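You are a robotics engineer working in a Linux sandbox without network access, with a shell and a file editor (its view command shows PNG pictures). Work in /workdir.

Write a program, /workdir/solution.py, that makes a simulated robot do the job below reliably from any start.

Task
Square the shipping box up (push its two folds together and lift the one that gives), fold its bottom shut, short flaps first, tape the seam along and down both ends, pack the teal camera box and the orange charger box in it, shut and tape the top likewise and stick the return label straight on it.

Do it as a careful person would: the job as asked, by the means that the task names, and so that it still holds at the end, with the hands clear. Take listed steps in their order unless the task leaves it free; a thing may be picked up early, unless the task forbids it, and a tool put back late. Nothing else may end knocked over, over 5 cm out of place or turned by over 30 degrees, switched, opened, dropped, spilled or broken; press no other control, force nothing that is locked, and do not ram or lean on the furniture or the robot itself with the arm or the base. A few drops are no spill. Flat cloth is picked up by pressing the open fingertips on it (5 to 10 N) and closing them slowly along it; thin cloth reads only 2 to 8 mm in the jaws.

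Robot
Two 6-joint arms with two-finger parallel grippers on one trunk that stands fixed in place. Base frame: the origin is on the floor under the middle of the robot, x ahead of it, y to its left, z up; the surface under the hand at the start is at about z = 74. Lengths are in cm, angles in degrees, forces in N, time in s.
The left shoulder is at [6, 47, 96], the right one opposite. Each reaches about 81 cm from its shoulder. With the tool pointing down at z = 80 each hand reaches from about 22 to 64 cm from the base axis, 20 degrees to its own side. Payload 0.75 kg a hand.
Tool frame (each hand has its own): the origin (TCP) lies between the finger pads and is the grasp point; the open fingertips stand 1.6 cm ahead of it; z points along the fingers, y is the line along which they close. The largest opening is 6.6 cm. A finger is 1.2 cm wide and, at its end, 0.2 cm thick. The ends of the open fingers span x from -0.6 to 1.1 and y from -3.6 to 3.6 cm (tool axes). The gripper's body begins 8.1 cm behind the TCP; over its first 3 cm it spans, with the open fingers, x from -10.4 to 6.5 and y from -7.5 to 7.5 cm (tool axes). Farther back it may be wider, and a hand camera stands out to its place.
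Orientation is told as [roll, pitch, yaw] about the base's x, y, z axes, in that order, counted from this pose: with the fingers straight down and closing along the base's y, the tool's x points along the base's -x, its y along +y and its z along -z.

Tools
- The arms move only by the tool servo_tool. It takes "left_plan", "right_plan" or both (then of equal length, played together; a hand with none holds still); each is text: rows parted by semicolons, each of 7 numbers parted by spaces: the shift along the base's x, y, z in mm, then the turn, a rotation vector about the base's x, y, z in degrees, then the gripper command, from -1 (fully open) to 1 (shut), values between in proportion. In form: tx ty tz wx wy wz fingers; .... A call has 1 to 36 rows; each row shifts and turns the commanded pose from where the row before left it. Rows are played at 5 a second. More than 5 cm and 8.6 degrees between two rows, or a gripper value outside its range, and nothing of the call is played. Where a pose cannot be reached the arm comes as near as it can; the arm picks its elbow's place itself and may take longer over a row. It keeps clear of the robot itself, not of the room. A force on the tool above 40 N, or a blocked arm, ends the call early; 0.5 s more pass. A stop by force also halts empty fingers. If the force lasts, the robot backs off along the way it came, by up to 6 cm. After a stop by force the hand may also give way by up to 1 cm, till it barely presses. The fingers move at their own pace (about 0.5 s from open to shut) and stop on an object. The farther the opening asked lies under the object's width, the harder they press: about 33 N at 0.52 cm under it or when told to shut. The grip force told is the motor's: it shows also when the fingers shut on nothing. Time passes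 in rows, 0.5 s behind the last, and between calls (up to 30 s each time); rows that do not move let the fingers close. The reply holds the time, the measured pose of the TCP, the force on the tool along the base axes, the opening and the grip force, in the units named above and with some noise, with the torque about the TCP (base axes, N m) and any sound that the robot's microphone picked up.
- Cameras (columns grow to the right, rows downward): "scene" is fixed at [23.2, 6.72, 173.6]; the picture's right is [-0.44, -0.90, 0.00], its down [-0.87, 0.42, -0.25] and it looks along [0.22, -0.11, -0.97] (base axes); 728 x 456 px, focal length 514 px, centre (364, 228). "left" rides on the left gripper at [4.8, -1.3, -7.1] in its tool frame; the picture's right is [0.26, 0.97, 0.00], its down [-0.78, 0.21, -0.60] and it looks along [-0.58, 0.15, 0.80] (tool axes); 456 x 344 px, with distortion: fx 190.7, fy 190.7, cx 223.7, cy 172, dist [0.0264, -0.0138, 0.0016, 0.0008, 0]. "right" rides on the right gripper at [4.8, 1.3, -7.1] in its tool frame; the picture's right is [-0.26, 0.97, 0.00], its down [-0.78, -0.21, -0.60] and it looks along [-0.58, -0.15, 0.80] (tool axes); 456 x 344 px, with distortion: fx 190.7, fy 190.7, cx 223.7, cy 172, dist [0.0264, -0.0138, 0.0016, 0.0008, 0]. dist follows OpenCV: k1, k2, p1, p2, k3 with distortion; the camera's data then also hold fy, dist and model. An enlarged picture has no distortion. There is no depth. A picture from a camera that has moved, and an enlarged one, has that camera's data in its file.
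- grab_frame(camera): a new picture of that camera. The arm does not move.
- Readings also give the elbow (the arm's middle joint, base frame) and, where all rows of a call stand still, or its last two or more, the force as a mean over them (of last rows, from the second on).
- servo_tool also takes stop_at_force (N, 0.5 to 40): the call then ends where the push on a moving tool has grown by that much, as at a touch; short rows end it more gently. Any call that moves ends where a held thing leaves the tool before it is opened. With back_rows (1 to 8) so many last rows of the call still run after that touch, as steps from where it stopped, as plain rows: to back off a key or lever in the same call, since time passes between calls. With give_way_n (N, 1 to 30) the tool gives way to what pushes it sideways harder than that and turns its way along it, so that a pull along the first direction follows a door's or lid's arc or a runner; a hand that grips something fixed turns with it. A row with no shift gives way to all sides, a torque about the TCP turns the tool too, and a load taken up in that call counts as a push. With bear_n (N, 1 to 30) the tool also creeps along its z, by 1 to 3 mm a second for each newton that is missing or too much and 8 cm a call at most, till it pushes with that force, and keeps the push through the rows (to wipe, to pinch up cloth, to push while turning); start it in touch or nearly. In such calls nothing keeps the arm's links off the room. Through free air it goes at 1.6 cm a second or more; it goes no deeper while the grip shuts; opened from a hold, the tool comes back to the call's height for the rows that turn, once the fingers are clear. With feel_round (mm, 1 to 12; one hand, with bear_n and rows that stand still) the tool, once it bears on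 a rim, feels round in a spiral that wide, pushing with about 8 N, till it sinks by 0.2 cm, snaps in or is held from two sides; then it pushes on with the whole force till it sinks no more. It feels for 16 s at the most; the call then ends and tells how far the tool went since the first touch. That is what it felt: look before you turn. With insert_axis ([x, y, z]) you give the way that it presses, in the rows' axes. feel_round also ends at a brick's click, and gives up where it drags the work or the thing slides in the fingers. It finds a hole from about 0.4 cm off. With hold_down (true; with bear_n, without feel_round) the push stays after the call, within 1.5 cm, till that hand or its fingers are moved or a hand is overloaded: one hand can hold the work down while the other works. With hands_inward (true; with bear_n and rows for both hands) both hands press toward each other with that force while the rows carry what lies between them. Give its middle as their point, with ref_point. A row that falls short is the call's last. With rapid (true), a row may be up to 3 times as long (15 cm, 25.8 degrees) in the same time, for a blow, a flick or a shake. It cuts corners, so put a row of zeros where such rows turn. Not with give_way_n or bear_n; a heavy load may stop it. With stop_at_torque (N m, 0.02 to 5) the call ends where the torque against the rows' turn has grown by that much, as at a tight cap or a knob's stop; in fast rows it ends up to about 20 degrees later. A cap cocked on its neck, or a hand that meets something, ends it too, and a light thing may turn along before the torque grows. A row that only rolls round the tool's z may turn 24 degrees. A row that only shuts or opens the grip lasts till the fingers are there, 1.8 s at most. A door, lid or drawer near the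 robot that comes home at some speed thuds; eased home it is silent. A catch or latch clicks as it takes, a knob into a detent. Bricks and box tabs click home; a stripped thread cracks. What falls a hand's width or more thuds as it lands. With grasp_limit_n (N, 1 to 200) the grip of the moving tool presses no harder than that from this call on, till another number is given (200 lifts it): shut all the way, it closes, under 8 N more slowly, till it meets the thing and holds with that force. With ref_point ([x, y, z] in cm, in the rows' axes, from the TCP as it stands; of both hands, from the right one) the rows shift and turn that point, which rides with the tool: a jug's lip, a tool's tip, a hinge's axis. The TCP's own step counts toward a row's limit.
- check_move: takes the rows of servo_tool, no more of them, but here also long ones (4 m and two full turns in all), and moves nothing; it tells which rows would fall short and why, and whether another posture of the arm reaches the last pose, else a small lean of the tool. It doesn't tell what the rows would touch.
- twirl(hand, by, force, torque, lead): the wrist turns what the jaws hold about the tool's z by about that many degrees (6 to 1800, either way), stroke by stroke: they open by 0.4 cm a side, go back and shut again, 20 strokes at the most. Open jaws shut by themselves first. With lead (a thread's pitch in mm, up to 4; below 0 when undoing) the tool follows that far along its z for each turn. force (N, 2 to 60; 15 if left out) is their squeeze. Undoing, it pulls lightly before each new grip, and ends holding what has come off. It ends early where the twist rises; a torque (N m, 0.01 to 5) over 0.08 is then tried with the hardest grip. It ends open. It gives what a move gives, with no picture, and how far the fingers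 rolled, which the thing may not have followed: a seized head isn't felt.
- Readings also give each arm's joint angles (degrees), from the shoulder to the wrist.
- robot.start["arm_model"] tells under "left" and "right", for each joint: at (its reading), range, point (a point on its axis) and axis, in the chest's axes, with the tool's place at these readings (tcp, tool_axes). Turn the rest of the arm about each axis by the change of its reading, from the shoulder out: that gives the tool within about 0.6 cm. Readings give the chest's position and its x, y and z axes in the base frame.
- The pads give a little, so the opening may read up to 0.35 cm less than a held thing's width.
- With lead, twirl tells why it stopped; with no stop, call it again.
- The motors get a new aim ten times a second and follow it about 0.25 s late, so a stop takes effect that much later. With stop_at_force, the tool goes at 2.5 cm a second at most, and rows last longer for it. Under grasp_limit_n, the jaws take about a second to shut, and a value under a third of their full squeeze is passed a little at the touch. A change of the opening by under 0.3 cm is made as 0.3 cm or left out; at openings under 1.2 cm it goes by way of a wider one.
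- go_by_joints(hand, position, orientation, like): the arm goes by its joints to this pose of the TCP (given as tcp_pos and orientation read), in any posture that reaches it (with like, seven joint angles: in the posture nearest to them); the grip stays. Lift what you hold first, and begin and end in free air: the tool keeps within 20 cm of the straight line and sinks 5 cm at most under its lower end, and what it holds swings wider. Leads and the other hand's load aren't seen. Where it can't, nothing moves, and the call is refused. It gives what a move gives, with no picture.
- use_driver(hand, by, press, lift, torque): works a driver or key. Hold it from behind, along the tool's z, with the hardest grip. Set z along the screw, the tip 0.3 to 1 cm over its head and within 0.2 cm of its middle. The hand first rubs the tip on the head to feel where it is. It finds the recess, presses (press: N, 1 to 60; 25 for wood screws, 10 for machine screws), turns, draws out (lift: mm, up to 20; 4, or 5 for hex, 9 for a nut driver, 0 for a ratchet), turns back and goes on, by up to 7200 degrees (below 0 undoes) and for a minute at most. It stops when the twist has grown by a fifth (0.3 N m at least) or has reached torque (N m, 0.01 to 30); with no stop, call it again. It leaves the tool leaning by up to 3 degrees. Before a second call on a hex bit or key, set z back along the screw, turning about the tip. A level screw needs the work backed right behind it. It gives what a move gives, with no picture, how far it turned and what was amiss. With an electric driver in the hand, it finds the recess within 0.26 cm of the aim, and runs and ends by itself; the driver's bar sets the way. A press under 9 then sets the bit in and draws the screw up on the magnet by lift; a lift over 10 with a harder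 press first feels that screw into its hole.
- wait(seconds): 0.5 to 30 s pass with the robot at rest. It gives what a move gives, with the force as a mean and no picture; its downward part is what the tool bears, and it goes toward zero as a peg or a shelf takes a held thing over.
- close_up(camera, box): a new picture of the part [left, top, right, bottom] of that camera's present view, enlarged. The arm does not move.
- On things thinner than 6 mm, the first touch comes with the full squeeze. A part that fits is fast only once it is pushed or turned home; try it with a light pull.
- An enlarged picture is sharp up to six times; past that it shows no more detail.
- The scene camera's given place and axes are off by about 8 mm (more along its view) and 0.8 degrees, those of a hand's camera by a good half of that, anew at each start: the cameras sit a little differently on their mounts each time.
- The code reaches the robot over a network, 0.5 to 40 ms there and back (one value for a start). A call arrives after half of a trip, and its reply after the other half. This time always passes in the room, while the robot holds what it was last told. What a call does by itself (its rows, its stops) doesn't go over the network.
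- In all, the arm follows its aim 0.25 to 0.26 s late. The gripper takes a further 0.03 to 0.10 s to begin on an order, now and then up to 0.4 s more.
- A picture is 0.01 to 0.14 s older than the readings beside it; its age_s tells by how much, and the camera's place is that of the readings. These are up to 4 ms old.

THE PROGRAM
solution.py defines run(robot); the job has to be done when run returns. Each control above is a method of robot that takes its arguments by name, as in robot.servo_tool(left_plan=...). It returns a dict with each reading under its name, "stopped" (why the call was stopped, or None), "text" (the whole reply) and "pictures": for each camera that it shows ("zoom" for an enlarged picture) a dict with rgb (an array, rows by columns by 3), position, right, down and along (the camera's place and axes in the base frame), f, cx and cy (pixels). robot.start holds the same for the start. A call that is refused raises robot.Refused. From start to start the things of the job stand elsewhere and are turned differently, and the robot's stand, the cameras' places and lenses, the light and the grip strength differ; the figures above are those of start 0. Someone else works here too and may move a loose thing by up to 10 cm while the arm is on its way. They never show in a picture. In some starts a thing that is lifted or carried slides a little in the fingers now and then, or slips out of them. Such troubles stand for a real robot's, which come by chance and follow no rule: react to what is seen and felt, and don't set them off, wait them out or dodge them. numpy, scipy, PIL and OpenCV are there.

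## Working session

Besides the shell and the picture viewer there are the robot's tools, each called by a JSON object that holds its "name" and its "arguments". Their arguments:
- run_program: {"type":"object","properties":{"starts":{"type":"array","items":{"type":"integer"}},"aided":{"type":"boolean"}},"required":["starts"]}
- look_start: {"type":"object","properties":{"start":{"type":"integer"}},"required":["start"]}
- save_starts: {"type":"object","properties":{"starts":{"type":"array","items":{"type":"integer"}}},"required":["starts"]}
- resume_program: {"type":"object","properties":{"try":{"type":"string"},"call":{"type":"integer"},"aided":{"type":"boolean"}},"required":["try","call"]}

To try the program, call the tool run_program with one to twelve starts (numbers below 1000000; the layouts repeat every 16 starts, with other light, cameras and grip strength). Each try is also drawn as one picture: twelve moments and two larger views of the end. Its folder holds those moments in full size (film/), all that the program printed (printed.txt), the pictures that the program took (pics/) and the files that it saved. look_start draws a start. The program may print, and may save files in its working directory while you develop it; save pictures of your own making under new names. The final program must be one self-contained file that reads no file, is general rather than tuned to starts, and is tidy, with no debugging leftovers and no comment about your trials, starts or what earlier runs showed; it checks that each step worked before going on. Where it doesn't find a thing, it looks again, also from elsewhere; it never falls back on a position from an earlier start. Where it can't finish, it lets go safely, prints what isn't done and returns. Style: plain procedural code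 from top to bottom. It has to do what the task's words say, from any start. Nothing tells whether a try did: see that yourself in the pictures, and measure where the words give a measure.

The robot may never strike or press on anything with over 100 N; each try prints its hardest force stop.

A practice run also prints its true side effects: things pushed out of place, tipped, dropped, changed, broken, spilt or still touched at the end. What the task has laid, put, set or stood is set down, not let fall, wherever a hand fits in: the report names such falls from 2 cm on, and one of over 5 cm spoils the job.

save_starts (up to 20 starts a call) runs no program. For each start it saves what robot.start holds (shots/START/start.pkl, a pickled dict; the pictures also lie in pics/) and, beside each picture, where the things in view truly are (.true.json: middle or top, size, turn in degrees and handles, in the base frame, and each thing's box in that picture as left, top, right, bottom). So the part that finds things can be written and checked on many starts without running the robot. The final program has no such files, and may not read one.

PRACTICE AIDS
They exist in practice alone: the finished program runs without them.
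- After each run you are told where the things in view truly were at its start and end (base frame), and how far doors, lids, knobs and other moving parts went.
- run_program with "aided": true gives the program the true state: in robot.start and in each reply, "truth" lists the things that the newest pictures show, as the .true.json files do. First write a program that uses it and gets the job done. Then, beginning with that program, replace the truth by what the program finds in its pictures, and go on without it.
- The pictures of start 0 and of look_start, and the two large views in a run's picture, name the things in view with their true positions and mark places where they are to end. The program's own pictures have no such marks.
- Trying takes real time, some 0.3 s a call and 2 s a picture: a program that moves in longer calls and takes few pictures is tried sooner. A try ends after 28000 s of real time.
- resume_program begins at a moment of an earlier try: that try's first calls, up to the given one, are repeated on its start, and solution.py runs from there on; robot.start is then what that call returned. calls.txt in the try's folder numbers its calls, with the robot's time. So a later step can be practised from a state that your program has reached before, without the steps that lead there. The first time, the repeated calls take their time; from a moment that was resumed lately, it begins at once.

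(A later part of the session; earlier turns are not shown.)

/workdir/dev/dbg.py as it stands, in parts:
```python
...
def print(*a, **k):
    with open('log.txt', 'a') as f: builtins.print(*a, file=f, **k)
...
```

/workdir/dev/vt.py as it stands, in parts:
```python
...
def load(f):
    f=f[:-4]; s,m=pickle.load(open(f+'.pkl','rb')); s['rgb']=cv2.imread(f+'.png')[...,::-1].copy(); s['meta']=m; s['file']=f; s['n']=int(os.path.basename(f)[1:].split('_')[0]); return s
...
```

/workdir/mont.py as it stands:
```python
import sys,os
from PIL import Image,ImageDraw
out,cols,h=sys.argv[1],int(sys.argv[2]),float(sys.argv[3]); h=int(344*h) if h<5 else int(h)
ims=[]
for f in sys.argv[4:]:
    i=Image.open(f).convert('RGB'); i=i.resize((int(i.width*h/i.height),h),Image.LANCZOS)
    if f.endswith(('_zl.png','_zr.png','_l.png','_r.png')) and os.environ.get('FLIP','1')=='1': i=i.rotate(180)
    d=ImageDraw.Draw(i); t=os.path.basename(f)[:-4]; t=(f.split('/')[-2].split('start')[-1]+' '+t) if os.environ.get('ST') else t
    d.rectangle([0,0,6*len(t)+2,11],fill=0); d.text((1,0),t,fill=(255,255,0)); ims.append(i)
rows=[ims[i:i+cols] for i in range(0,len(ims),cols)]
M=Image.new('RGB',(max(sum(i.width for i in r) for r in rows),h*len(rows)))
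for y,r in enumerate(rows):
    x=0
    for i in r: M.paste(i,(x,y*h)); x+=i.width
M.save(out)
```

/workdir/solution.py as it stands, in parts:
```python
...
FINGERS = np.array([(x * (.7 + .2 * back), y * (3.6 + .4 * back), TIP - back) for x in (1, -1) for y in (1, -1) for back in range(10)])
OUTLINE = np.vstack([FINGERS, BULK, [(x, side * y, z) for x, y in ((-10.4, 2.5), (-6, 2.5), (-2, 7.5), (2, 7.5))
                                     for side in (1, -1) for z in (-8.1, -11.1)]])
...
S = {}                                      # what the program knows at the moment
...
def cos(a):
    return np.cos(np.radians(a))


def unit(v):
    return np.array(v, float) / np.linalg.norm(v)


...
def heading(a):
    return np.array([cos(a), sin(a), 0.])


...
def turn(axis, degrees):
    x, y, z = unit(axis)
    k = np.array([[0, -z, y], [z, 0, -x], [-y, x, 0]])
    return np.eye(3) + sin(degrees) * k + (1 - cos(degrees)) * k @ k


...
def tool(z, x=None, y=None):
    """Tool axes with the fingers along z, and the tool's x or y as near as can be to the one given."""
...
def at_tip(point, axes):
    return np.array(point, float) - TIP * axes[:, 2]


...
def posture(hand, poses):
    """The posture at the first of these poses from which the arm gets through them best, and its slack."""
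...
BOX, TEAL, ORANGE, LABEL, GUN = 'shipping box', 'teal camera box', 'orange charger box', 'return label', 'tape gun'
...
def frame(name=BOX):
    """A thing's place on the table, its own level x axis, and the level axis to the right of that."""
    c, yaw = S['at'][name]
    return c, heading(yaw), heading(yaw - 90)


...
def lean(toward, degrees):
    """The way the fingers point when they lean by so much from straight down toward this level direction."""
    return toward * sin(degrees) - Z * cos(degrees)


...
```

```bash
cd /workdir && cat dev/see.py
```

```text
BOX, TEAL, ORANGE, LABEL, GUN = 'shipping box', 'teal camera box', 'orange charger box', 'return label', 'tape gun'
CAMERAS = ('scene', *HANDS)
ON_FLAPS, UPRIGHT = 18.1, 10.3              # the height of the box's upper rim as it stands on its open flaps, and upright
FLOOR = .7                                  # the height of its floor
SIZES = {TEAL: (11.5, 5, 4.2), ORANGE: (9, 5, 3.4)}
HEIGHTS = {TEAL: 4.2, ORANGE: 3.4, LABEL: 7.6, GUN: 5.8}
RADIUS = {BOX: 22, TEAL: 13, ORANGE: 13, LABEL: 14, GUN: 20}
ENOUGH = {BOX: .17, TEAL: .22, ORANGE: .22, LABEL: .22, GUN: .2}      # how clearly a thing's edges have to show
FOOTPRINTS = {LABEL: [((2.9, 0), (5.3, 5.9), 0), (0, (5.7, 3.8), 0)], GUN: [((3.7, -1.1), 0, 5.4)]}    # middle, half size, round rim


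# ---------------------------------------------------------------- where the things are

def shape_of(name):
    if name == BOX:
        return box_shape(S['box'])
    if name in SIZES:
        length, width, height = SIZES[name]
        return shaped(slab((-length / 2, length / 2), (-width / 2, width / 2), (0, height)))
    return label_feeder() if name == LABEL else tape_gun()


def frame(name=BOX):
    """A thing's place on the table, its own level x axis, and the level axis to the right of that."""
    c, yaw = S['at'][name]
    return c, heading(yaw), heading(yaw - 90)


def middle_of(name):
    c, u, _ = frame(name)
    if name != BOX:
        return c + 4 * Z
    return c + .8 * S['box']['rim'] * Z if S['box']['rim'] else c + 8 * (Z * sin(S['box']['wall']) - u * cos(S['box']['wall']))


def apart(points, name):
    """How far these points are from a thing's footprint; below zero inside it."""
    c, u, v = frame(name)
    gaps = []
    for middle, half, rim in FOOTPRINTS.get(name) or [(0, np.array(SIZES[name][:2]) / 2, 0)]:
        beyond = np.abs((points - c) @ np.column_stack([u, v]) - middle) - half
        gaps.append(np.linalg.norm(np.maximum(beyond, 0), axis=-1) + np.minimum(beyond.max(-1), 0) - rim)
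    return np.min(gaps, axis=0)


def table_shade(shot):
    """The table's colour in this picture: that of most of what is about as red as wood."""
    if 'shade' not in shot:
        seen = colours(shot, np.array([44, 0, S['table']]) + grid(45, 1.5))
        shot['shade'] = np.array([5, .36, 0])
        for band in (.36, .18):
            wood = seen[np.abs(seen[:, 1] - shot['shade'][1]) < band]
            if len(wood):
                shot['shade'] = np.median(wood, axis=0)
    return shot['shade']


def coloured(name, shots):
    """A test that tells at which places the top of a small box would show its colour, or the white of glare."""
    def test(places):
        tops = places[:, None] + grid(1.4, 1.4) + SIZES[name][2] * Z
        votes = np.zeros(len(places), bool)
        for shot in shots:
            light, red, _ = np.moveaxis(colours(shot, tops) - table_shade(shot), -1, 0)
            votes |= (red < -.4 if name == TEAL else (red > .15) | (red > -.45) & (light > .2)).sum(1) >= 3
        others = [other for other in (LABEL, TEAL, ORANGE) if other != name and other in S['found']]
        return votes & np.all([places[:, 0] < S['foot'](places[:, 1])] + [apart(places, other) > 1.5 for other in others], axis=0)
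    return test


def read_walls(shots, c, yaw):
    """Set the walls' angle that suits the pictures best; gives the box's place with it."""
    slides = np.arange(-5, 5.1, .25)[:, None] * heading(yaw)
    angles = [a for a in S['box']['wall'] + np.arange(-20, 20.1, 2) if a > 2]
    fits = np.array([sum(match(shots, shape, c, yaw, level, slides)[0] for level in (1, 2))
                     for a in angles for shape in [box_shape(dict(S['box'], wall=a))]])
    i, j = np.unravel_index(fits.argmax(), fits.shape)
    S['box']['wall'] = angles[i]
    return c + slides[j]


def read_flap(shots, c, yaw, k):
    """Set the angle of a flap that suits best what the box's other edges leave unexplained."""
    box = S['box']
    faces = box_faces(box)
    others = faces[:4 + k] + faces[5 + k:]
    shots = [without(shot, shaped(faces, others), c, yaw) for shot in shots]

    def fit(flaps):
        faces = box_faces(dict(box, flaps=flaps))
        shape = shaped(faces, faces[4 + k:5 + k])
        likely = 3 * np.exp(-((flaps[k] - box['flaps'][k]) / 20) ** 2)
        return likely + sum(match(shots, shape, c, yaw, level)[2][0] for level in (1, 2))
    box['flaps'] = max(((*box['flaps'][:k], a, *box['flaps'][k + 1:]) for a in range(-111, 150 if k % 2 else 105, 3)), key=fit)


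def tape_shows(shots, c, yaw):
    """Tell whether a strip of tape lies flat along the seam."""
    found = [locate(shots, shaped([], tape_edges(S['box']['rim'] + up)), c, yaw, 1.5, 5) for up in (-.2, .15, .5)]
    return any(clear > .43 and abs((at - c) @ heading(yaw - 90)) < 2 for at, _, clear, _ in found)


def other_states(box, flaps):
    """How else the box may stand than is thought: with its walls skewed, or with long flaps that no hand holds sprung up."""
    if box['flaps'][1] < 86:
        return [dict(wall=wall) for wall in {None: (5, 20, 40, 80), ON_FLAPS: (65, 115), UPRIGHT: ()}[box['rim']]]
    return [dict(flaps=SPRUNG, taped=False)] if 2 in flaps else []


def find(name, shots, reach, turns, flaps=()):
    """Look for a thing in these pictures, near where it should be; tells whether it shows clearly.

    With flaps, the angles of the box's walls and of these of its flaps are read, too."""
    before, fits = S['box'], []
    for change in [{}] + (other_states(before, flaps) if flaps else []):
        S['box'] = {**before, **change}
        c, yaw, clear, seen = locate(shots, shape_of(name), *S['at'][name], reach, turns, coloured(name, shots) if name in SIZES else None)
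        if name == LABEL:
            alone = locate(shots, shaped(label_sheet(7.55)), c, yaw, 3, 35)
            c, yaw, clear, seen = max((c, yaw, clear, seen), alone, key=lambda fit: fit[2])
        if flaps:
            for _ in range(2):
                c, yaw, *_ = locate(shots, shape_of(name), read_walls(shots, c, yaw), yaw, 1, 4)
            S['box']['taped'] = min(before['flaps'][::2]) > 20 and tape_shows(shots, c, yaw)
            for k in flaps:
                if S['box']['taped']:
                    S['box']['flaps'] = CLOSED
                elif k % 2 == 0 or max(S['box']['flaps'][::2]) < 35:
                    read_flap(shots, c, yaw, k)
            c, yaw, clear, seen = locate(shots, shape_of(name), c, yaw, 1, 2)
        fits.append((clear * (seen * len(shots) > .5), (c, yaw), S['box']))
        if fits[-1][0] > ENOUGH[name] + .06:
            break
    clear, place, box = max(fits, key=lambda fit: fit[0])
    if clear < ENOUGH[name]:
        S['box'] = before
        return False
    S['at'][name], S['box'] = place, box
    S['found'].add(name)
    return True


def views(point, radius, cameras, free):
    """Ever more pictures of a place: by these cameras, by the others, then by the free hands from other places."""
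    shots = []
    for k, group in enumerate((cameras, [camera for camera in CAMERAS if camera not in cameras], ('scene', *free), ('scene', *free))):
        for hand in free * (k > 1):
            peer(hand, point, (HOME, INWARD)[k - 2])
        if set(group) & set(free):
            call('wait', seconds=.5)
        shots += filter(None, [look(camera, point, radius + 4 * k) for camera in group])
        if group and shots:
            yield shots


def see(name, cameras=('scene',), free=(), reach=11.5, turns=25, flaps=()):
    """Find a thing anew; those of the cameras that ride on free hands are first turned toward it."""
    point = middle_of(name)
    for hand in free:
        if hand in cameras:
            peer(hand, point)
    for k, shots in enumerate(views(point, RADIUS[name], cameras, free)):
        if find(name, shots, reach + (8 if name in SIZES else 2) * k, min(turns * (1 + k), max(turns, 90)), flaps):
            return frame(name)
    raise Amiss('the %s is not to be seen' % name)


def is_sealed():
    return S['box']['passes'] >= 1


def see_box(free=HANDS):
    """Find the box and, till it is sealed, how its walls and flaps stand; a flap that a hand holds down is taken to be shut."""
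    flaps = (2,) if not S['box']['rim'] else (0, 2, 1, 3) if free == HANDS else (0,)
    return see(BOX, ('scene', *free), free, flaps=() if is_sealed() else flaps)


def see_item(name):
    return see(name, ('scene', 'left'), ('left',), turns=90)


def see_gun():
    """Find the tape gun; if the robot has had it, note how far it has come to lie from its own place."""
    see(GUN, ('scene', 'right'), ('right',))
    if S['home']:
        S['strayed'], S['home'] = [now - was for now, was in zip(S['at'][GUN], S['home'])], None


def still_there(name, *cameras):
    """Make sure that a thing has not been moved while the arms were on their way."""
    c, yaw = S['at'][name]
    shots = list(filter(None, [look(camera, middle_of(name), RADIUS[name]) for camera in cameras or ('scene',)]))
    if shots:
        here, _, clear, seen = locate(shots, shape_of(name), c, yaw, 1.5, 4)
        if clear > ENOUGH[name] and np.linalg.norm(here - c) < (1.3 if name == BOX else .7) or seen * len(shots) < .4:
            return
        if name in SIZES or find(name, shots, 11.5, 25) and np.linalg.norm(S['at'][name][0] - c) > 1.3:
            raise Amiss('the %s has been moved' % name)
        S['at'][name] = c, yaw


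def follow(name, *cameras):
    """Take up a small shift of a thing that the hands are working on, if the pictures show it."""
    shots = list(filter(None, [look(camera, middle_of(name), RADIUS[name]) for camera in cameras]))
    if shots:
        find(name, shots, 3, 6)
    return frame(name)


def span_inside(name):
    """From where to where along the open shipping box a small box shows its colour in there; None if it doesn't."""
    c, yaw = S['at'][BOX]
    m, screens = turn(Z, yaw), shaped(box_faces(S['box']))[0]
    points = np.array([(s, t, FLOOR + HEIGHTS[name]) for s in np.arange(-10, 10.1, .5) for t in np.arange(-7, 7.1, .5)])
    shown = np.zeros(len(points), bool)
    for shot in filter(None, [look(camera, middle_of(BOX), RADIUS[BOX]) for camera in CAMERAS]):
        red = colours(shot, c + points @ m.T)[:, 1] - table_shade(shot)[1]
        shown |= in_sight(points, screens, (shot['eye'] - c) @ m) & (red < -.7 if name == TEAL else red > .5)
    return tuple(np.percentile(points[shown, 0], (4, 96))) if shown.sum() > 50 else None


def is_packed(name):
    """Tell whether a small box lies in the shipping box; if it doesn't show in there, find it."""
    if span_inside(name):
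        return True
    c, u, v = frame()
    off = see_item(name)[0] - c
    return abs(off @ u) < 10 and abs(off @ v) < 6


def label_waits():
    """Tell whether the white label shows on its dark feeder."""
    c, u, _ = frame(LABEL)
    for shots in views(middle_of(LABEL), RADIUS[LABEL], ('scene',), ()):
        lights = np.concatenate([colours(shot, c + 2 * u + 7.5 * Z + grid(3, .5))[:, 0] - table_shade(shot)[0] for shot in shots])
        if np.isfinite(lights).sum() > 15:
            return bool(np.nanmedian(lights) > -.15)
    return None


def label_on_box():
    """By how many degrees the label is seen to lie askew on the box; None where it doesn't show there."""
    c, u, v = frame()
    middle, sheet = c - 4.2 * v, shaped(label_sheet(S['box']['rim'] + .2))
    for shots in views(middle_of(BOX), RADIUS[BOX], CAMERAS, HANDS):
        _, yaw, clear, _ = locate(shots, sheet, middle, bearing(u), 5, 35)
        if clear > ENOUGH[LABEL] + .1:
            return abs(yaw - bearing(u))
    return None


def table_edge(shots, c, out):
    """How far along this direction from the base axis the table is seen to reach, from c on."""
    offsets = np.arange(2, 45, .3)
    points = c + offsets[:, None, None] * out + np.arange(-20, 20.1)[:, None] * np.cross(out, Z)
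    woody = np.hstack([np.exp(-(((colours(shot, points) - table_shade(shot)) / [.7, .14, .1]) ** 2).sum(-1)) for shot in shots])
    last = np.cumsum(np.nansum(woody - .3, axis=1) - .1).argmax()
    step = np.nansum(woody[:-4] - woody[4:], axis=1) * (np.abs(offsets[2:-2] - offsets[last]) < 6)
    return c @ out + offsets[step.argmax() + 2 if step.max() > 10 else last]


def survey():
    """Learn the cameras' and the arms' errors, and find the table, the flat box, the small boxes and the label."""
    earlier = calibrate()
    plane = np.linalg.lstsq(S['leaflet'] * [0, 1, 1] + X, S['leaflet'][:, 0], rcond=None)[0]
    S.update(table=74., found=set(), strayed=(FREE, 0.), home=None, foot=np.poly1d([plane[1], plane[0] + 74 * plane[2]]))
    S['box'] = dict(rim=None, wall=3.2, flaps=FLAT, taped=False, passes=0)
    left, middle = np.array([46, 18, 74.]), np.array([45, -11, 74.])
    S['at'] = {BOX: (middle, 90), LABEL: (left + 12 * X, 0), TEAL: (left - 5 * X, 0), ORANGE: (left - 7 * X, 0),
               GUN: (np.array([47, -51, 74.]), 10)}
    peer('left', left)
    peer('right', middle)
    call('wait', seconds=.5)
    shots = list(filter(None, [look('scene', left, 27), look('left', left, 29), look('scene', middle, 27), look('right', middle, 29)]))
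    for name, reach, turns in ((BOX, 18, 35), (LABEL, 20, 40), (TEAL, 24, 90), (ORANGE, 24, 90)):
        if not find(name, shots, reach, turns):
            see(name, CAMERAS, HANDS, reach, turns)
    S['near'], S['far left'] = -table_edge(shots, np.array([40, 0, 74.]), -X), table_edge(shots, left + 6 * X, Y)
    nudges = (grid(.45, .15)[:, None] + np.arange(-1.3, 1.31, .1)[:, None] * Z).reshape(-1, 3)
    fits = dict.fromkeys(S['found'], 0.)
    for shot in map(dict, shots + earlier):
        for name in fits:
            fits[name] += match([shot], shape_of(name), *S['at'][name], 2, nudges)[2]
    best = {name: nudges[fit.argmax()] for name, fit in fits.items()}
    S['table'] += np.median([nudge[2] for nudge in best.values()])
    for name, (c, yaw) in S['at'].items():
        S['at'][name] = np.append((c + best.get(name, 0))[:2], S['table']), yaw
```

```bash
cd /workdir && ls -la bak | tail -5; mkdir -p /tmp/f && tar xzf $(ls bak/*_f.tgz | tail -1) -C /tmp/f && grep -n "def pinning" -A10 /tmp/f/dev/steps.py; for r in 120_start18 122_start24 123_start38; do grep -n "def pinning" -A9 runs/$r/solution.py | tail -6; done; python3 - <<'E'
import json,glob,numpy as np,re
f=lambda v,n=1:' '.join(f'{x:.{n}f}' for x in v)
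for d in sorted(glob.glob('runs/1[12][0-9]_*')):
    try: J=[json.loads(l) for l in open(d+'/data.jsonl')]
    except: continue
    prev=None
    for k,j in enumerate(J):
        if 'crack_walls' in j['by'] and j['name']=='servo_tool' and j['r']['left_width']<.7 and prev and 'pinch' in prev['by'] and 'pinch' not in j['by'] and j['pose']['left'][2]>84 and j['pose']['left'][0]<37.5:
            r=j['r']; A=np.array(j['goal']['right'][1]); B=np.array(j['goal']['left'][1]); T={t['name']:t for t in r.get('truth',[])}.get('shipping box')
            print(d[5:],j['n'],'L',f(j['pose']['left'],0),'z',f(B[:,2],2),'x',f(B[:,0],2),'R',f(j['pose']['right'],0),'z',f(A[:,2],2),'x',f(A[:,0],2),'|F|%.0f'%np.linalg.norm(r['left_contact_force']),T and (f(T['centre']),T['yaw']))
        prev=j
E
```

```text
-rw-r--r-- 1 agent agent 32541 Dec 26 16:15 1615_d.tgz
-rw-r--r-- 1 agent agent 33196 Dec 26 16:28 1628_pre_order.tgz
-rw-r--r-- 1 agent agent 33323 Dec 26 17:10 1710_e.tgz
-rw-r--r-- 1 agent agent 33921 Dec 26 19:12 1912_f.tgz
-rw-r--r-- 1 agent agent 34270 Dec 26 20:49 2049_g.tgz
111:def pinning(c, u, v):
112-    """The poses in which the right fingertips come down on the lower long flap of the flat box, leant well back."""
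113-    pin = c - 8.8 * u - 8.3 * v
114-    ways = [[(at_tip(pin + off, axes), axes) for off in (13 * Z - 2.5 * v, 5 * Z - 2.2 * v, 1.6 * Z, .4 * Z)]
115-            for aside, slant in ((.3, 42), (.6, 42), (1, 46), (1, 42), (1.5, 42), (1, 36), (1.5, 35), (2.2, 40), (1.5, 28))
116-            for axes in [tool(lean(unit(v + aside * u), slant), x=-u)]]
117-    return max(ways, key=lambda way: min(posture('right', way)[1], 4))[:3]
118-
119-
120-def crack_walls():
121-    """Pin the lower flap and lift the upper wall by its flap, so that the stiff new creases give."""
1160-            for aside, slant in ((.3, 42), (.6, 42), (1, 46), (1, 42), (1, 38), (1, 34), (1, 30), (1, 25))
1161-            for axes in [tool(lean(unit(v + aside * u), slant), x=-u)]]
1162-    return max(ways, key=lambda way: min(posture('right', way)[1], 3))[:2]
1163-
1164-
1165-def crack_walls():
1177-            for aside, slant in ((.3, 42), (.6, 42), (1, 46), (1, 42), (1, 38), (1, 34), (1, 30), (1, 25))
1178-            for axes in [tool(lean(unit(v + aside * u), slant), x=-u)]]
1179-    return max(ways, key=lambda way: min(posture('right', way)[1], 3))[:2]
1180-
1181-
1182-def crack_walls():
1204-            for aside, slant in ((.3, 42), (.6, 42), (1, 46), (1, 42), (1.5, 42), (1, 36), (1.5, 35), (2.2, 40), (1.5, 28))
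1205-            for axes in [tool(lean(unit(v + aside * u), slant), x=-u)]]
1206-    return max(ways, key=lambda way: min(posture('right', way)[1], 4))[:3]
1207-
1208-
1209-def crack_walls():
115_start25 175 L 35 -12 92 z 0.05 -0.71 -0.71 x -0.05 0.71 -0.71 R 31 -19 76 z 0.45 0.17 -0.87 x 0.14 -0.98 -0.12 |F|22 ('40.8 -10.3 74.4', -82.0)
116_start2 332 L 36 -12 92 z 0.12 -0.70 -0.71 x -0.12 0.70 -0.71 R 34 -19 76 z 0.60 0.29 -0.74 x 0.28 -0.95 -0.15 |F|21 ('40.8 -8.2 74.2', -81.0)
116_start25 173 L 35 -12 92 z 0.04 -0.71 -0.71 x -0.04 0.71 -0.71 R 31 -19 76 z 0.46 0.17 -0.87 x 0.12 -0.98 -0.12 |F|22 ('40.9 -10.1 74.3', -82.0)
117_start2 305 L 35 -14 92 z 0.09 -0.78 -0.62 x -0.07 0.61 -0.79 R 32 -21 76 z 0.49 0.21 -0.85 x 0.19 -0.97 -0.13 |F|21 ('39.4 -11.1 74.2', -82.0)
117_start24 274 L 35 -15 91 z 0.13 -0.78 -0.62 x -0.10 0.61 -0.79 R 32 -22 75 z 0.51 0.26 -0.82 x 0.26 -0.96 -0.14 |F|20 ('40.3 -11.9 74.2', -80.0)
117_start25 278 L 35 -14 92 z 0.01 -0.79 -0.62 x -0.01 0.62 -0.79 R 32 -20 76 z 0.46 0.15 -0.87 x 0.08 -0.99 -0.12 |F|22 ('40.9 -12.2 74.2', -90.0)
117_start6 223 L 37 -6 91 z 0.13 -0.70 -0.71 x -0.13 0.70 -0.71 R 35 -14 75 z 0.59 0.31 -0.74 x 0.30 -0.94 -0.15 |F|19 ('42.0 -3.1 74.2', -79.0)
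118_start31 245 L 37 -10 92 z 0.08 -0.70 -0.71 x -0.08 0.70 -0.71 R 33 -17 76 z 0.61 0.27 -0.74 x 0.24 -0.96 -0.15 |F|20 ('40.8 -7.1 74.2', -82.0)
119_start32 223 L 37 -11 93 z 0.16 -0.69 -0.71 x -0.16 0.69 -0.71 R 35 -19 76 z 0.58 0.33 -0.74 x 0.34 -0.93 -0.15 |F|22 ('41.3 -8.5 74.2', -77.0)
119_start40 250 L 34 -14 91 z 0.12 -0.70 -0.71 x -0.12 0.70 -0.71 R 31 -22 76 z 0.43 0.22 -0.87 x 0.24 -0.96 -0.12 |F|22 ('39.6 -11.2 74.2', -79.0)
119_start41 251 L 36 -13 92 z -0.05 -0.79 -0.62 x 0.04 0.61 -0.79 R 32 -20 76 z 0.47 0.11 -0.87 x -0.00 -0.99 -0.12 |F|23 ('42.0 -12.0 74.4', -94.0)
120_start18 280 L 35 -15 92 z 0.09 -0.78 -0.62 x -0.07 0.61 -0.79 R 32 -22 76 z 0.53 0.41 -0.74 x 0.32 -0.91 -0.27 |F|22 ('39.9 -10.9 74.2', -83.0)
122_start24 294 L 35 -15 91 z 0.11 -0.78 -0.62 x -0.09 0.61 -0.79 R 32 -22 75 z 0.52 0.42 -0.74 x 0.35 -0.90 -0.27 |F|20 ('40.5 -11.2 74.2', -81.0)
122_start31 217 L 37 -10 92 z 0.14 -0.69 -0.71 x -0.14 0.69 -0.71 R 35 -18 76 z 0.59 0.32 -0.74 x 0.32 -0.94 -0.15 |F|19 ('40.9 -7.2 74.2', -78.0)
124_start24 336 L 34 -15 89 z 0.14 -0.78 -0.62 x -0.11 0.61 -0.79 R 31 -21 76 z 0.41 0.59 -0.69 x 0.45 -0.79 -0.41 |F|39 ('38.1 -9.6 74.6', -73.0)
124_start25 256 L 35 -13 90 z 0.02 -0.71 -0.71 x -0.02 0.71 -0.71 R 31 -21 76 z 0.50 0.31 -0.81 x 0.18 -0.95 -0.26 |F|22 ('40.7 -11.8 74.2', -89.0)
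```

```bash
cd /workdir && ls runs/125_start217/pics | tail -64 | tr '\n' ' '; echo; awk '$2>1159' runs/125_start217/calls.txt | awk '{printf "%s:%d:%s ", $1,$2,substr($4,1,2)}'; echo; echo; awk '$2>1092' runs/125_start211/calls.txt | awk '{printf "%s:%d:%s ", $1,$2,substr($4,1,2)}'; ls runs/125_start211/pics | tail -120 | grep png | tr '\n' ' '
```

```text
742_zoom.json 742_zoom.png 747_zoom.json 747_zoom.png 748_zoom.json 748_zoom.png 752_zoom.json 752_zoom.png 753_zoom.json 753_zoom.png 758_zoom.json 758_zoom.png 759_zoom.json 759_zoom.png 763_zoom.json 763_zoom.png 764_zoom.json 764_zoom.png 822_zoom.json 822_zoom.png 823_zoom.json 823_zoom.png 829_zoom.json 829_zoom.png 830_zoom.json 830_zoom.png 831_zoom.json 831_zoom.png 833_zoom.json 833_zoom.png 834_zoom.json 834_zoom.png 835_zoom.json 835_zoom.png 847_zoom.json 847_zoom.png 853_zoom.json 853_zoom.png 854_zoom.json 854_zoom.png 860_zoom.json 860_zoom.png 861_zoom.json 861_zoom.png 862_zoom.json 862_zoom.png 874_zoom.json 874_zoom.png 880_zoom.json 880_zoom.png 881_zoom.json 881_zoom.png 886_zoom.json 886_zoom.png 887_zoom.json 887_zoom.png 888_zoom.json 888_zoom.png 900_zoom.json 900_zoom.png 907_zoom.json 907_zoom.png 908_zoom.json 908_zoom.png 
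617:1162:cl 618:1162:cl 619:1162:cl 620:1168:se 621:1170:se 622:1173:se 623:1174:wa 624:1174:cl 625:1176:se 626:1178:se 627:1183:se 628:1185:se 629:1187:se 630:1190:se 631:1193:se 632:1195:se 633:1197:se 634:1198:wa 635:1198:cl 636:1198:cl 637:1198:cl 638:1205:se 639:1208:go 640:1211:se 641:1211:se 642:1216:se 643:1217:wa 644:1217:cl 645:1219:se 646:1221:se 647:1224:se 648:1227:se 649:1247:wa 650:1251:se 651:1252:se 652:1254:se 653:1261:se 654:1264:se 655:1265:wa 656:1267:se 657:1269:se 658:1274:se 659:1278:se 660:1283:se 661:1285:se 662:1290:go 663:1293:se 664:1296:se 665:1297:wa 666:1298:se 667:1301:se 668:1307:se 669:1310:se 670:1310:cl 671:1314:se 672:1315:se 673:1317:se 674:1320:se 675:1321:wa 676:1321:cl 677:1321:cl 678:1325:se 679:1326:wa 680:1326:cl 681:1326:cl 682:1332:se 683:1334:se 684:1335:wa 685:1336:cl 686:1336:cl 687:1340:se 688:1342:se 689:1343:se 690:1344:wa 691:1344:cl 692:1344:cl 693:1347:se 694:1349:se 695:1350:wa 696:1350:cl 697:1350:cl 698:1355:se 699:1356:se 700:1358:se 701:1359:wa 702:1359:cl 703:1359:cl 704:1361:se 705:1364:se 706:1365:wa 707:1365:cl 708:1365:cl 709:1369:se 710:1370:se 711:1372:se 712:1375:se 713:1378:se 714:1380:se 715:1385:se 716:1386:se 717:1388:se 718:1389:se 719:1391:se 720:1393:se 721:1395:se 722:1396:se 723:1397:se 724:1399:se 725:1401:se 726:1402:se 727:1404:se 728:1408:se 729:1410:se 730:1412:se 731:1417:se 732:1419:se 733:1422:se 734:1425:se 735:1427:se 736:1430:se 737:1432:se 738:1433:se 739:1434:se 740:1435:se 741:1436:se 742:1437:se 743:1438:se 744:1441:se 745:1443:se 746:1444:se 747:1445:se 748:1447:se 749:1448:se 750:1449:se 751:1451:se 752:1453:se 753:1453:se 754:1455:se 755:1457:se 756:1461:se 757:1468:se 758:1475:se 759:1477:se 760:1478:se 761:1480:se 762:1482:se 763:1483:wa 764:1483:cl 765:1483:cl 766:1486:se 767:1489:se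 768:1491:se 769:1493:se 770:1494:wa 771:1494:cl 772:1494:cl 773:1494:cl 774:1498:wa 775:1498:cl 776:1498:cl 777:1498:cl 778:1505:se 779:1508:se 780:1509:wa 781:1511:se 782:1512:se 783:1514:se 784:1517:se 785:1518:wa 786:1520:se 787:1521:se 788:1525:se 789:1525:cl 790:1529:se 791:1530:se 792:1532:se 793:1534:se 794:1535:wa 795:1535:cl 796:1535:cl 797:1541:se 798:1544:se 799:1546:se 800:1547:wa 801:1547:cl 802:1547:cl 803:1547:cl 804:1552:se 805:1554:se 806:1555:wa 807:1557:se 808:1559:se 809:1561:se 810:1564:se 811:1565:wa 812:1567:se 813:1568:se 814:1572:se 815:1572:cl 816:1576:se 817:1577:se 818:1579:se 819:1582:se 820:1583:wa 821:1583:cl 822:1583:cl 823:1589:se 824:1592:se 825:1594:se 826:1595:wa 827:1595:cl 828:1595:cl 829:1595:cl 830:1601:se 831:1603:se 832:1604:wa 833:1606:se 834:1609:se 835:1611:se 836:1614:se 837:1615:wa 838:1617:se 839:1618:se 840:1622:se 841:1622:cl 842:1626:se 843:1626:se 844:1629:se 845:1631:se 846:1632:wa 847:1632:cl 848:1632:cl 849:1638:se 850:1641:se 

561:1095:cl 562:1095:cl 563:1095:cl 564:1100:se 565:1102:se 566:1105:se 567:1106:wa 568:1106:cl 569:1108:se 570:1110:se 571:1115:se 572:1117:se 573:1120:se 574:1123:se 575:1125:se 576:1127:se 577:1129:se 578:1130:wa 579:1130:cl 580:1130:cl 581:1130:cl 582:1139:se 583:1140:se 584:1145:se 585:1146:wa 586:1146:cl 587:1148:se 588:1150:se 589:1153:se 590:1156:se 591:1176:wa 592:1180:se 593:1181:se 594:1184:se 595:1191:se 596:1193:se 597:1194:wa 598:1196:se 599:1199:se 600:1204:se 601:1208:se 602:1212:se 603:1215:se 604:1218:go 605:1220:se 606:1223:se 607:1224:wa 608:1226:se 609:1229:se 610:1235:se 611:1238:se 612:1238:cl 613:1242:se 614:1243:se 615:1245:se 616:1247:se 617:1248:wa 618:1248:cl 619:1248:cl 620:1253:se 621:1254:wa 622:1254:cl 623:1254:cl 624:1259:se 625:1262:se 626:1263:wa 627:1263:cl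 628:1263:cl 629:1266:se 630:1268:se 631:1270:se 632:1273:se 633:1278:se 634:1280:se 635:1283:se 636:1286:se 637:1289:se 638:1292:se 639:1293:wa 640:1293:cl 641:1293:cl 642:1295:cl 643:1296:wa 644:1296:cl 645:1296:cl 646:1300:se 647:1302:se 648:1303:wa 649:1303:cl 650:1303:cl 651:1310:se 652:1313:se 653:1315:se 654:1318:se 655:1319:wa 656:1319:cl 657:1319:cl 658:1319:cl 659:1329:se 660:1331:se 661:1332:wa 662:1334:se 663:1336:se 664:1337:se 665:1338:se 666:1341:se 667:1342:wa 668:1344:se 669:1347:se 670:1348:se 671:1351:se 672:1351:cl 673:1355:se 674:1356:se 675:1358:se 676:1361:se 677:1362:wa 678:1362:cl 679:1362:cl 680:1365:se 681:1366:wa 682:1366:cl 683:1366:cl 684:1368:cl 685:1369:wa 686:1369:cl 687:1369:cl 688:1373:se 689:1375:se 690:1376:wa 691:1376:cl 692:1376:cl 693:1383:se 694:1386:se 695:1387:se 696:1390:se 697:1391:wa 698:1391:cl 699:1391:cl 700:1391:cl 701:1397:se 702:1399:se 703:1400:wa 704:1402:se 705:1404:se 706:1405:se 707:1407:se 708:1409:se 709:1410:wa 710:1412:se 711:1415:se 712:1416:se 713:1420:se 714:1420:cl 715:1423:se 716:1424:se 717:1427:se 718:1429:se 719:1430:wa 720:1430:cl 721:1430:cl 722:1434:se 723:1435:wa 724:1435:cl 725:1435:cl 726:1437:cl 727:1439:wa 728:1439:cl 729:1439:cl 730:1443:se 731:1444:se 732:1445:wa 733:1445:cl 734:1445:cl 735:1452:se 736:1455:se 737:1457:se 738:1459:se 739:1460:wa 740:1460:cl 741:1460:cl 742:1460:cl 743:1466:se 744:1469:se 745:1470:wa 746:1472:se 747:1474:se 748:1475:se 749:1476:se 750:1478:se 751:1479:wa 752:1481:se 753:1484:se 754:1485:se 755:1488:se 756:1488:cl 757:1492:se 758:1493:se 759:1495:se 760:1498:se 761:1499:wa 762:1499:cl 763:1499:cl 764:1503:se 765:1504:wa 766:1504:cl 767:1504:cl 768:1505:cl 769:1507:wa 770:1507:cl 771:1507:cl 772:1511:se 773:1513:se 774:1514:wa 775:1514:cl 776:1514:cl 777:1520:se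 778:1523:se 613_zoom.png 614_zoom.png 619_zoom.png 631_zoom.png 632_zoom.png 633_zoom.png 638_zoom.png 665_zoom.png 672_zoom.png 673_zoom.png 676_zoom.png 677_zoom.png 681_zoom.png 682_zoom.png 694_zoom.png 695_zoom.png 696_zoom.png 698_zoom.png 699_zoom.png 703_zoom.png 704_zoom.png 711_zoom.png 712_zoom.png 713_zoom.png 727_zoom.png 733_zoom.png 734_zoom.png 737_zoom.png 738_zoom.png 739_zoom.png 741_zoom.png 742_zoom.png 746_zoom.png 747_zoom.png 754_zoom.png 755_zoom.png 756_zoom.png 770_zoom.png 776_zoom.png 777_zoom.png 780_zoom.png 781_zoom.png 782_zoom.png 784_zoom.png 785_zoom.png 789_zoom.png 790_zoom.png 797_zoom.png 798_zoom.png 799_zoom.png 813_zoom.png 819_zoom.png 820_zoom.png 823_zoom.png 824_zoom.png 825_zoom.png 827_zoom.png 828_zoom.png 832_zoom.png 833_zoom.png 
```

```bash
cd /workdir; grep -n "def tape_gun" -A22 dev/fit.py; grep -n "def locate" -A42 dev/fit.py; grep -n "def box_faces" -A32 dev/fit.py; grep -n "def slab" -A12 dev/fit.py;  grep -n "def shaped" -A22 dev/fit.py; cat runs/125_start217/pics/763_zoom.json | head -c 700; ls runs/125_start217/pics | grep png | tr '\n' ' ' | sed 's/_zoom.png//g' | tail -c 400
```

```text
206:def tape_gun():
207-    """The gun as it lies on its side, its nose toward x."""
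208-    handle = slab((-15.2, -2), (-3.2, -.2), (0, 3))[0]
209-    return shaped([], [disc(3.7, 1.1, 5.4, 5.4), disc(3.7, 1.1, 5.5, 3.7), disc(14.1, -4.9, 5.6, 1.2), handle])
112:def locate(shots, shape, c, yaw, reach, turns, allowed=None):
113-    """Where a shape stands, within reach of c and so many degrees of yaw: (c, yaw, how clearly it shows, the part in view)."""
114-    per_cm = math.degrees(1 / np.linalg.norm(shape[1][:, :2], axis=1).max())
115-
116-    def search(c, yaw, level, reach, turns):
117-        step = 1.25 * TOLERANCES[level]
118-        shifts, yaws = grid(reach, step), yaw + np.linspace(-turns, turns, 2 * round(turns / per_cm / step / 1.3) + 1)
119-        table = np.array([match(shots, shape, c, a, level, shifts)[0] for a in yaws])
120-        if allowed and not level:
121-            table -= ~allowed(c + shifts)
122-        while True:
123-            i, j = np.unravel_index(table.argmax(), table.shape)
124-            yield c + shifts[j], yaws[i], table[i, j]
125-            table[np.ix_(np.abs(yaws - yaws[i]) < 2 * per_cm, np.linalg.norm(shifts - shifts[j], axis=1) < 2)] = -1
126-    rough = search(c, yaw, 0, reach, turns)
127-    better = sorted((next(search(*next(rough)[:2], 1, 1.3, 1.2 * per_cm)) for _ in range(10)), key=lambda found: -found[2])
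128-    c, yaw, _ = max((next(search(*found[:2], 2, .6, .6 * per_cm)) for found in better[:3]), key=lambda found: found[2])
129-    score, seen, _ = match(shots, shape, c, yaw, 2)
130-    return c, yaw, score[0], seen[0]
131-
132-
133-# ---------------------------------------------------------------- the things' shapes
134-
135-def shaped(faces, marks=None):
136-    """A shape: its four-cornered faces as screens, each a corner and the mapping into its axes, and the outline of its marks."""
137-    quads = np.reshape(faces, (-1, 4, 3))
138-    a, b = quads[:, 1] - quads[:, 0], quads[:, 3] - quads[:, 0]
139-    normals = np.cross(a, b)
140-    screens = quads[:, :1], np.linalg.inv(np.stack([a, b, normals / np.linalg.norm(normals, axis=1, keepdims=True)], axis=1))
141-    return (screens, *outline(faces if marks is None else marks))
142-
143-
144-def slab(x, y, z):
145-    """The top and the sides of a block that spans these ranges."""
146-    top = np.array([(x[0], y[0], z[1]), (x[1], y[0], z[1]), (x[1], y[1], z[1]), (x[0], y[1], z[1])], float)
147-    low = top - (z[1] - z[0]) * Z
148-    return [top] + [np.array([top[k - 1], top[k], low[k], low[k - 1]]) for k in range(4)]
149-
150-
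151-def disc(x, y, z, radius):
152-    return np.array([(x + radius * cos(a), y + radius * sin(a), z) for a in np.arange(0, 360, 55 / radius)])
153-
154-
169:def box_faces(box):
170-    """The box's faces as it lies (rim None) or as it stands, about its middle, with its upper rim so high."""
171-    faces = carton(box['wall'], box['flaps'])
172-    if box['rim'] is None:
173-        return faces
174-    return [(face - np.mean(faces[:4], (0, 1))) @ turn(X, 90).T + (box['rim'] - 5) * Z for face in faces[:12 if box['rim'] > 15 else 8]]
175-
176-
177-def tape_edges(height):
178-    """The two edges of a strip of tape along x."""
179-    return [np.array([(-10.5, y, height), (10.5, y, height)]) for y in (-2.4, 2.4)]
180-
181-
182-def box_shape(box):
183-    """The box's shape, without the flaps that lie under others or under tape.
184-
185-    On the shaded walls of the standing box, the crease of a flap that isn't bent hardly shows and is left out, too."""
186-    faces = box_faces(box)
187-    under = (4, 5, 6, 7) if box['taped'] else (5, 7) if min(box['flaps'][::2]) > 70 else ()
188-    marks = [face for k, face in enumerate(faces) if k not in under] + (tape_edges(box['rim'] + .15) if box['taped'] else [])
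189-    screens, points, ways = shaped(faces, marks)
190-    shown = np.ones(len(points), bool)
191-    for face, angle in zip(faces[4:], (*box['flaps'], *FLAT)):
192-        if box['rim'] and abs(angle) < 25:
193-            shown &= np.linalg.norm(np.cross(points - face[0], unit(face[1] - face[0])), axis=1) > .1
194-    return screens, points[shown], ways[shown]
195-
196-
197-def label_sheet(height):
198-    return slab((-5.7, 5.7), (-3.8, 3.8), (0, height))[:1]
199-
200-
201-def label_feeder():
144:def slab(x, y, z):
145-    """The top and the sides of a block that spans these ranges."""
146-    top = np.array([(x[0], y[0], z[1]), (x[1], y[0], z[1]), (x[1], y[1], z[1]), (x[0], y[1], z[1])], float)
147-    low = top - (z[1] - z[0]) * Z
148-    return [top] + [np.array([top[k - 1], top[k], low[k], low[k - 1]]) for k in range(4)]
149-
150-
151-def disc(x, y, z, radius):
152-    return np.array([(x + radius * cos(a), y + radius * sin(a), z) for a in np.arange(0, 360, 55 / radius)])
153-
154-
155-def carton(wall, near=FLAT, far=FLAT):
156-    """The box as it lies along x on its front wall: the walls from that one round by +x, then their flaps toward +y and -y."""
135:def shaped(faces, marks=None):
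136-    """A shape: its four-cornered faces as screens, each a corner and the mapping into its axes, and the outline of its marks."""
137-    quads = np.reshape(faces, (-1, 4, 3))
138-    a, b = quads[:, 1] - quads[:, 0], quads[:, 3] - quads[:, 0]
139-    normals = np.cross(a, b)
140-    screens = quads[:, :1], np.linalg.inv(np.stack([a, b, normals / np.linalg.norm(normals, axis=1, keepdims=True)], axis=1))
141-    return (screens, *outline(faces if marks is None else marks))
142-
143-
144-def slab(x, y, z):
145-    """The top and the sides of a block that spans these ranges."""
146-    top = np.array([(x[0], y[0], z[1]), (x[1], y[0], z[1]), (x[1], y[1], z[1]), (x[0], y[1], z[1])], float)
147-    low = top - (z[1] - z[0]) * Z
148-    return [top] + [np.array([top[k - 1], top[k], low[k], low[k - 1]]) for k in range(4)]
149-
150-
151-def disc(x, y, z, radius):
152-    return np.array([(x + radius * cos(a), y + radius * sin(a), z) for a in np.arange(0, 360, 55 / radius)])
153-
154-
155-def carton(wall, near=FLAT, far=FLAT):
156-    """The box as it lies along x on its front wall: the walls from that one round by +x, then their flaps toward +y and -y."""
157-    side = 16.1 * (Z * sin(wall) - X * cos(wall))
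{"position": [9.56, 71.87, 106.13], "right": [-0.9453, -0.3263, 0.0], "down": [-0.0689, 0.1994, -0.9775], "along": [0.319, -0.924, -0.211], "f": 1475.8, "cx": 341.6, "cy": 222.1, "age_s": 0.069}393 394 402 415 416 417 422 453 456 462 463 468 469 473 474 534 535 541 542 543 553 568 569 570 580 591 592 593 594 595 596 599 600 606 607 626 627 628 629 630 631 632 633 634 635 636 637 640 641 646 647 667 668 669 670 671 672 677 689 690 691 698 725 732 733 736 737 741 742 747 748 752 753 758 759 763 764 822 823 829 830 831 833 834 835 847 853 854 860 861 862 874 880 881 886 887 888 900 907 908 
```

```bash
cd /workdir && P=runs/125_start217/pics; FLIP=0 python3 mont.py pics/m.png 4 0.5 $P/{736,737,741,742,747,748,752,753,763,764,822,823,829,830,831,835}_zoom.png; python3 -c "
from PIL import Image; print(Image.open('/workdir/pics/m.png').size)"
```

```text
(1000, 688)
```

View /workdir/pics/m.png

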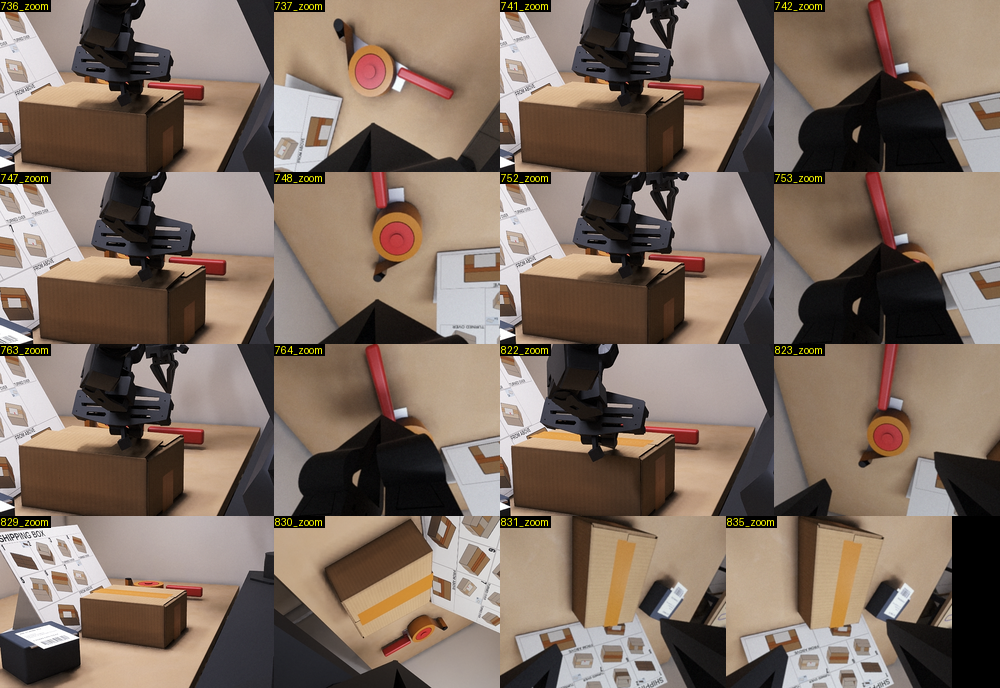

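```bash
cd /workdir && cat > /tmp/pin.py <<'E'
import pickle,sys,numpy as np,glob,time
exec(open('/workdir/solution.py').read())
np.set_printoptions(precision=2,suppress=True,linewidth=200)
BODY=np.vstack([OUTLINE[len(FINGERS):],(5.8,1.3,-6.3)])
def clear(c,u,v,pos,axes):
    s,t,h=((pos+BODY@axes.T-c)@np.column_stack([u,v,Z])).T
    return np.maximum((s+11+h)*cos(45),-13.1-t).min(), (-5.4-t).min(), h.min()
def way(c,u,v,aside,slant,roll,s=-8.8,t=-8.3):
    pin=c+s*u+t*v; axes=tool(lean(unit(v+aside*u),slant),x=-u)@turn(Z,roll)
    return [(at_tip(pin+off,axes),axes) for off in (13*Z-2.5*v,5*Z-2.2*v,1.6*Z,.4*Z)]
s,d=pickle.load(open('runs/124_start24/state_crack_walls1.pkl','rb')); S.update(s)
c,u,v=frame(); print(S['at'][BOX],S['box'])
for a,sl in ((.3,42),(.6,42),(1,46),(.6,36),(1,42),(.3,29)):
    w=way(c,u,v,a,sl,0); print(a,sl,np.array(clear(c,u,v,*w[-1])),'%.1f'%posture('right',w)[1])
for place,yaw in (((37.7,-9.6),104),((39.5,-11),96),((40.7,-11.8),90),((38.1,-9.6),107),((43.5,-3),96),((40.9,-12.2),84)):
    c=np.array([*place,74.]);u=heading(yaw);v=heading(yaw-90); R=[]
    for s_ in (-8.8,-7.8):
     for a in (0,.3,.6,1):
      for sl in (30,34,38,42,46):
        for roll in (-40,-20,0,20,40):
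            w=way(c,u,v,a,sl,roll,s_); cl=clear(c,u,v,*w[-1]); sk=posture('right',w)[1]
            R.append((min(sk/3,1)+min(cl[0],.5)+min(cl[1],1)+min(cl[2]-1.5,0),s_,a,sl,roll,sk,*cl))
    print(place,yaw); print(np.array(sorted(R,reverse=True)[:6]))
E
time python3 /tmp/pin.py
```

```text
(array([ 39.2 , -11.39,  73.6 ]), np.float64(100.11365995921939)) {'rim': None, 'wall': np.float64(3.2), 'flaps': (0, 0, -87, 0), 'taped': False, 'passes': 0}
0.3 42 [0.52 3.19 2.42] -3.8
0.6 42 [-0.6   2.11  2.48] 0.7
1 46 [-1.82  1.18  1.89] 5.5
0.6 36 [-0.64  1.1   3.77] -22.4
1 42 [-1.86  0.65  2.78] 6.9
0.3 29 [0.95 0.65 5.12] 6.1
(37.7, -9.6) 104
[[  2.5   -7.8    1.    38.   -40.     3.13   0.67   1.66   3.39]
 [  2.5   -7.8    0.6   42.    40.     4.19   1.77   2.21   2.4 ]
 [  2.5   -7.8    0.3   38.    40.     3.24   3.26   2.41   3.28]
 [  2.5   -7.8    0.3   34.    40.     8.25   3.08   1.43   3.9 ]
 [  2.5   -7.8    0.    34.    40.     3.99   3.53   1.19   4.31]
 [  2.5   -7.8    0.    30.   -20.     3.83   3.48   1.05   4.93]]
(39.5, -11) 96
[[  2.5   -7.8    0.6   42.    40.     5.87   1.77   2.21   2.4 ]
 [  2.5   -7.8    0.6   38.    40.    11.1    2.09   1.6    3.05]
 [  2.5   -7.8    0.6   38.    20.     3.64   1.09   1.48   3.52]
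 [  2.5   -7.8    0.6   30.   -40.     5.6    2.34   1.13   4.92]
 [  2.5   -7.8    0.3   38.    40.     6.34   3.26   2.41   3.28]
 [  2.5   -7.8    0.3   34.    40.    11.3    3.08   1.43   3.9 ]]
(40.7, -11.8) 90
[[  2.5   -7.8    0.6   42.    40.     7.67   1.77   2.21   2.4 ]
 [  2.5   -7.8    0.6   38.    40.    13.1    2.09   1.6    3.05]
 [  2.5   -7.8    0.6   38.    20.     4.56   1.09   1.48   3.52]
 [  2.5   -7.8    0.6   34.   -40.     5.59   2.03   1.94   4.1 ]
 [  2.5   -7.8    0.6   30.   -40.    11.37   2.34   1.13   4.92]
 [  2.5   -7.8    0.3   42.    40.     3.96   3.32   3.38   2.66]]
(38.1, -9.6) 107
[[  2.5   -7.8    1.    38.   -40.    11.17   0.67   1.66   3.39]
 [  2.5   -7.8    0.6   46.    40.     4.77   1.45   2.82   1.75]
 [  2.5   -7.8    0.6   42.    40.     9.42   1.77   2.21   2.4 ]
 [  2.5   -7.8    0.6   42.    20.     4.57   1.22   2.2    2.95]
 [  2.5   -7.8    0.6   38.    40.    14.09   2.09   1.6    3.05]
 [  2.5   -7.8    0.6   38.    20.     8.67   1.09   1.48   3.52]]
(43.5, -3) 96
[[  2.5   -7.8    1.    38.   -40.    17.11   0.67   1.66   3.39]
 [  2.5   -7.8    0.6   46.    40.    20.85   1.45   2.82   1.75]
 [  2.5   -7.8    0.6   46.    20.    15.11   1.24   2.93   2.19]
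 [  2.5   -7.8    0.6   46.   -40.     8.54   1.14   4.43   1.56]
 [  2.5   -7.8    0.6   42.    40.    24.01   1.77   2.21   2.4 ]
 [  2.5   -7.8    0.6   42.    20.    18.88   1.22   2.2    2.95]]
(40.9, -12.2) 84
[[  2.5   -7.8    0.6   42.    40.     5.59   1.77   2.21   2.4 ]
 [  2.5   -7.8    0.6   38.    40.    11.15   2.09   1.6    3.05]
 [  2.5   -7.8    0.6   30.   -40.     7.6    2.34   1.13   4.92]
 [  2.5   -7.8    0.3   38.    40.     8.     3.26   2.41   3.28]
 [  2.5   -7.8    0.3   34.    40.    13.11   3.08   1.43   3.9 ]
 [  2.5   -7.8    0.3   34.    20.     3.37   1.69   1.54   4.34]]
real	0m5.060s
user	0m4.841s
sys	0m0.186s
```

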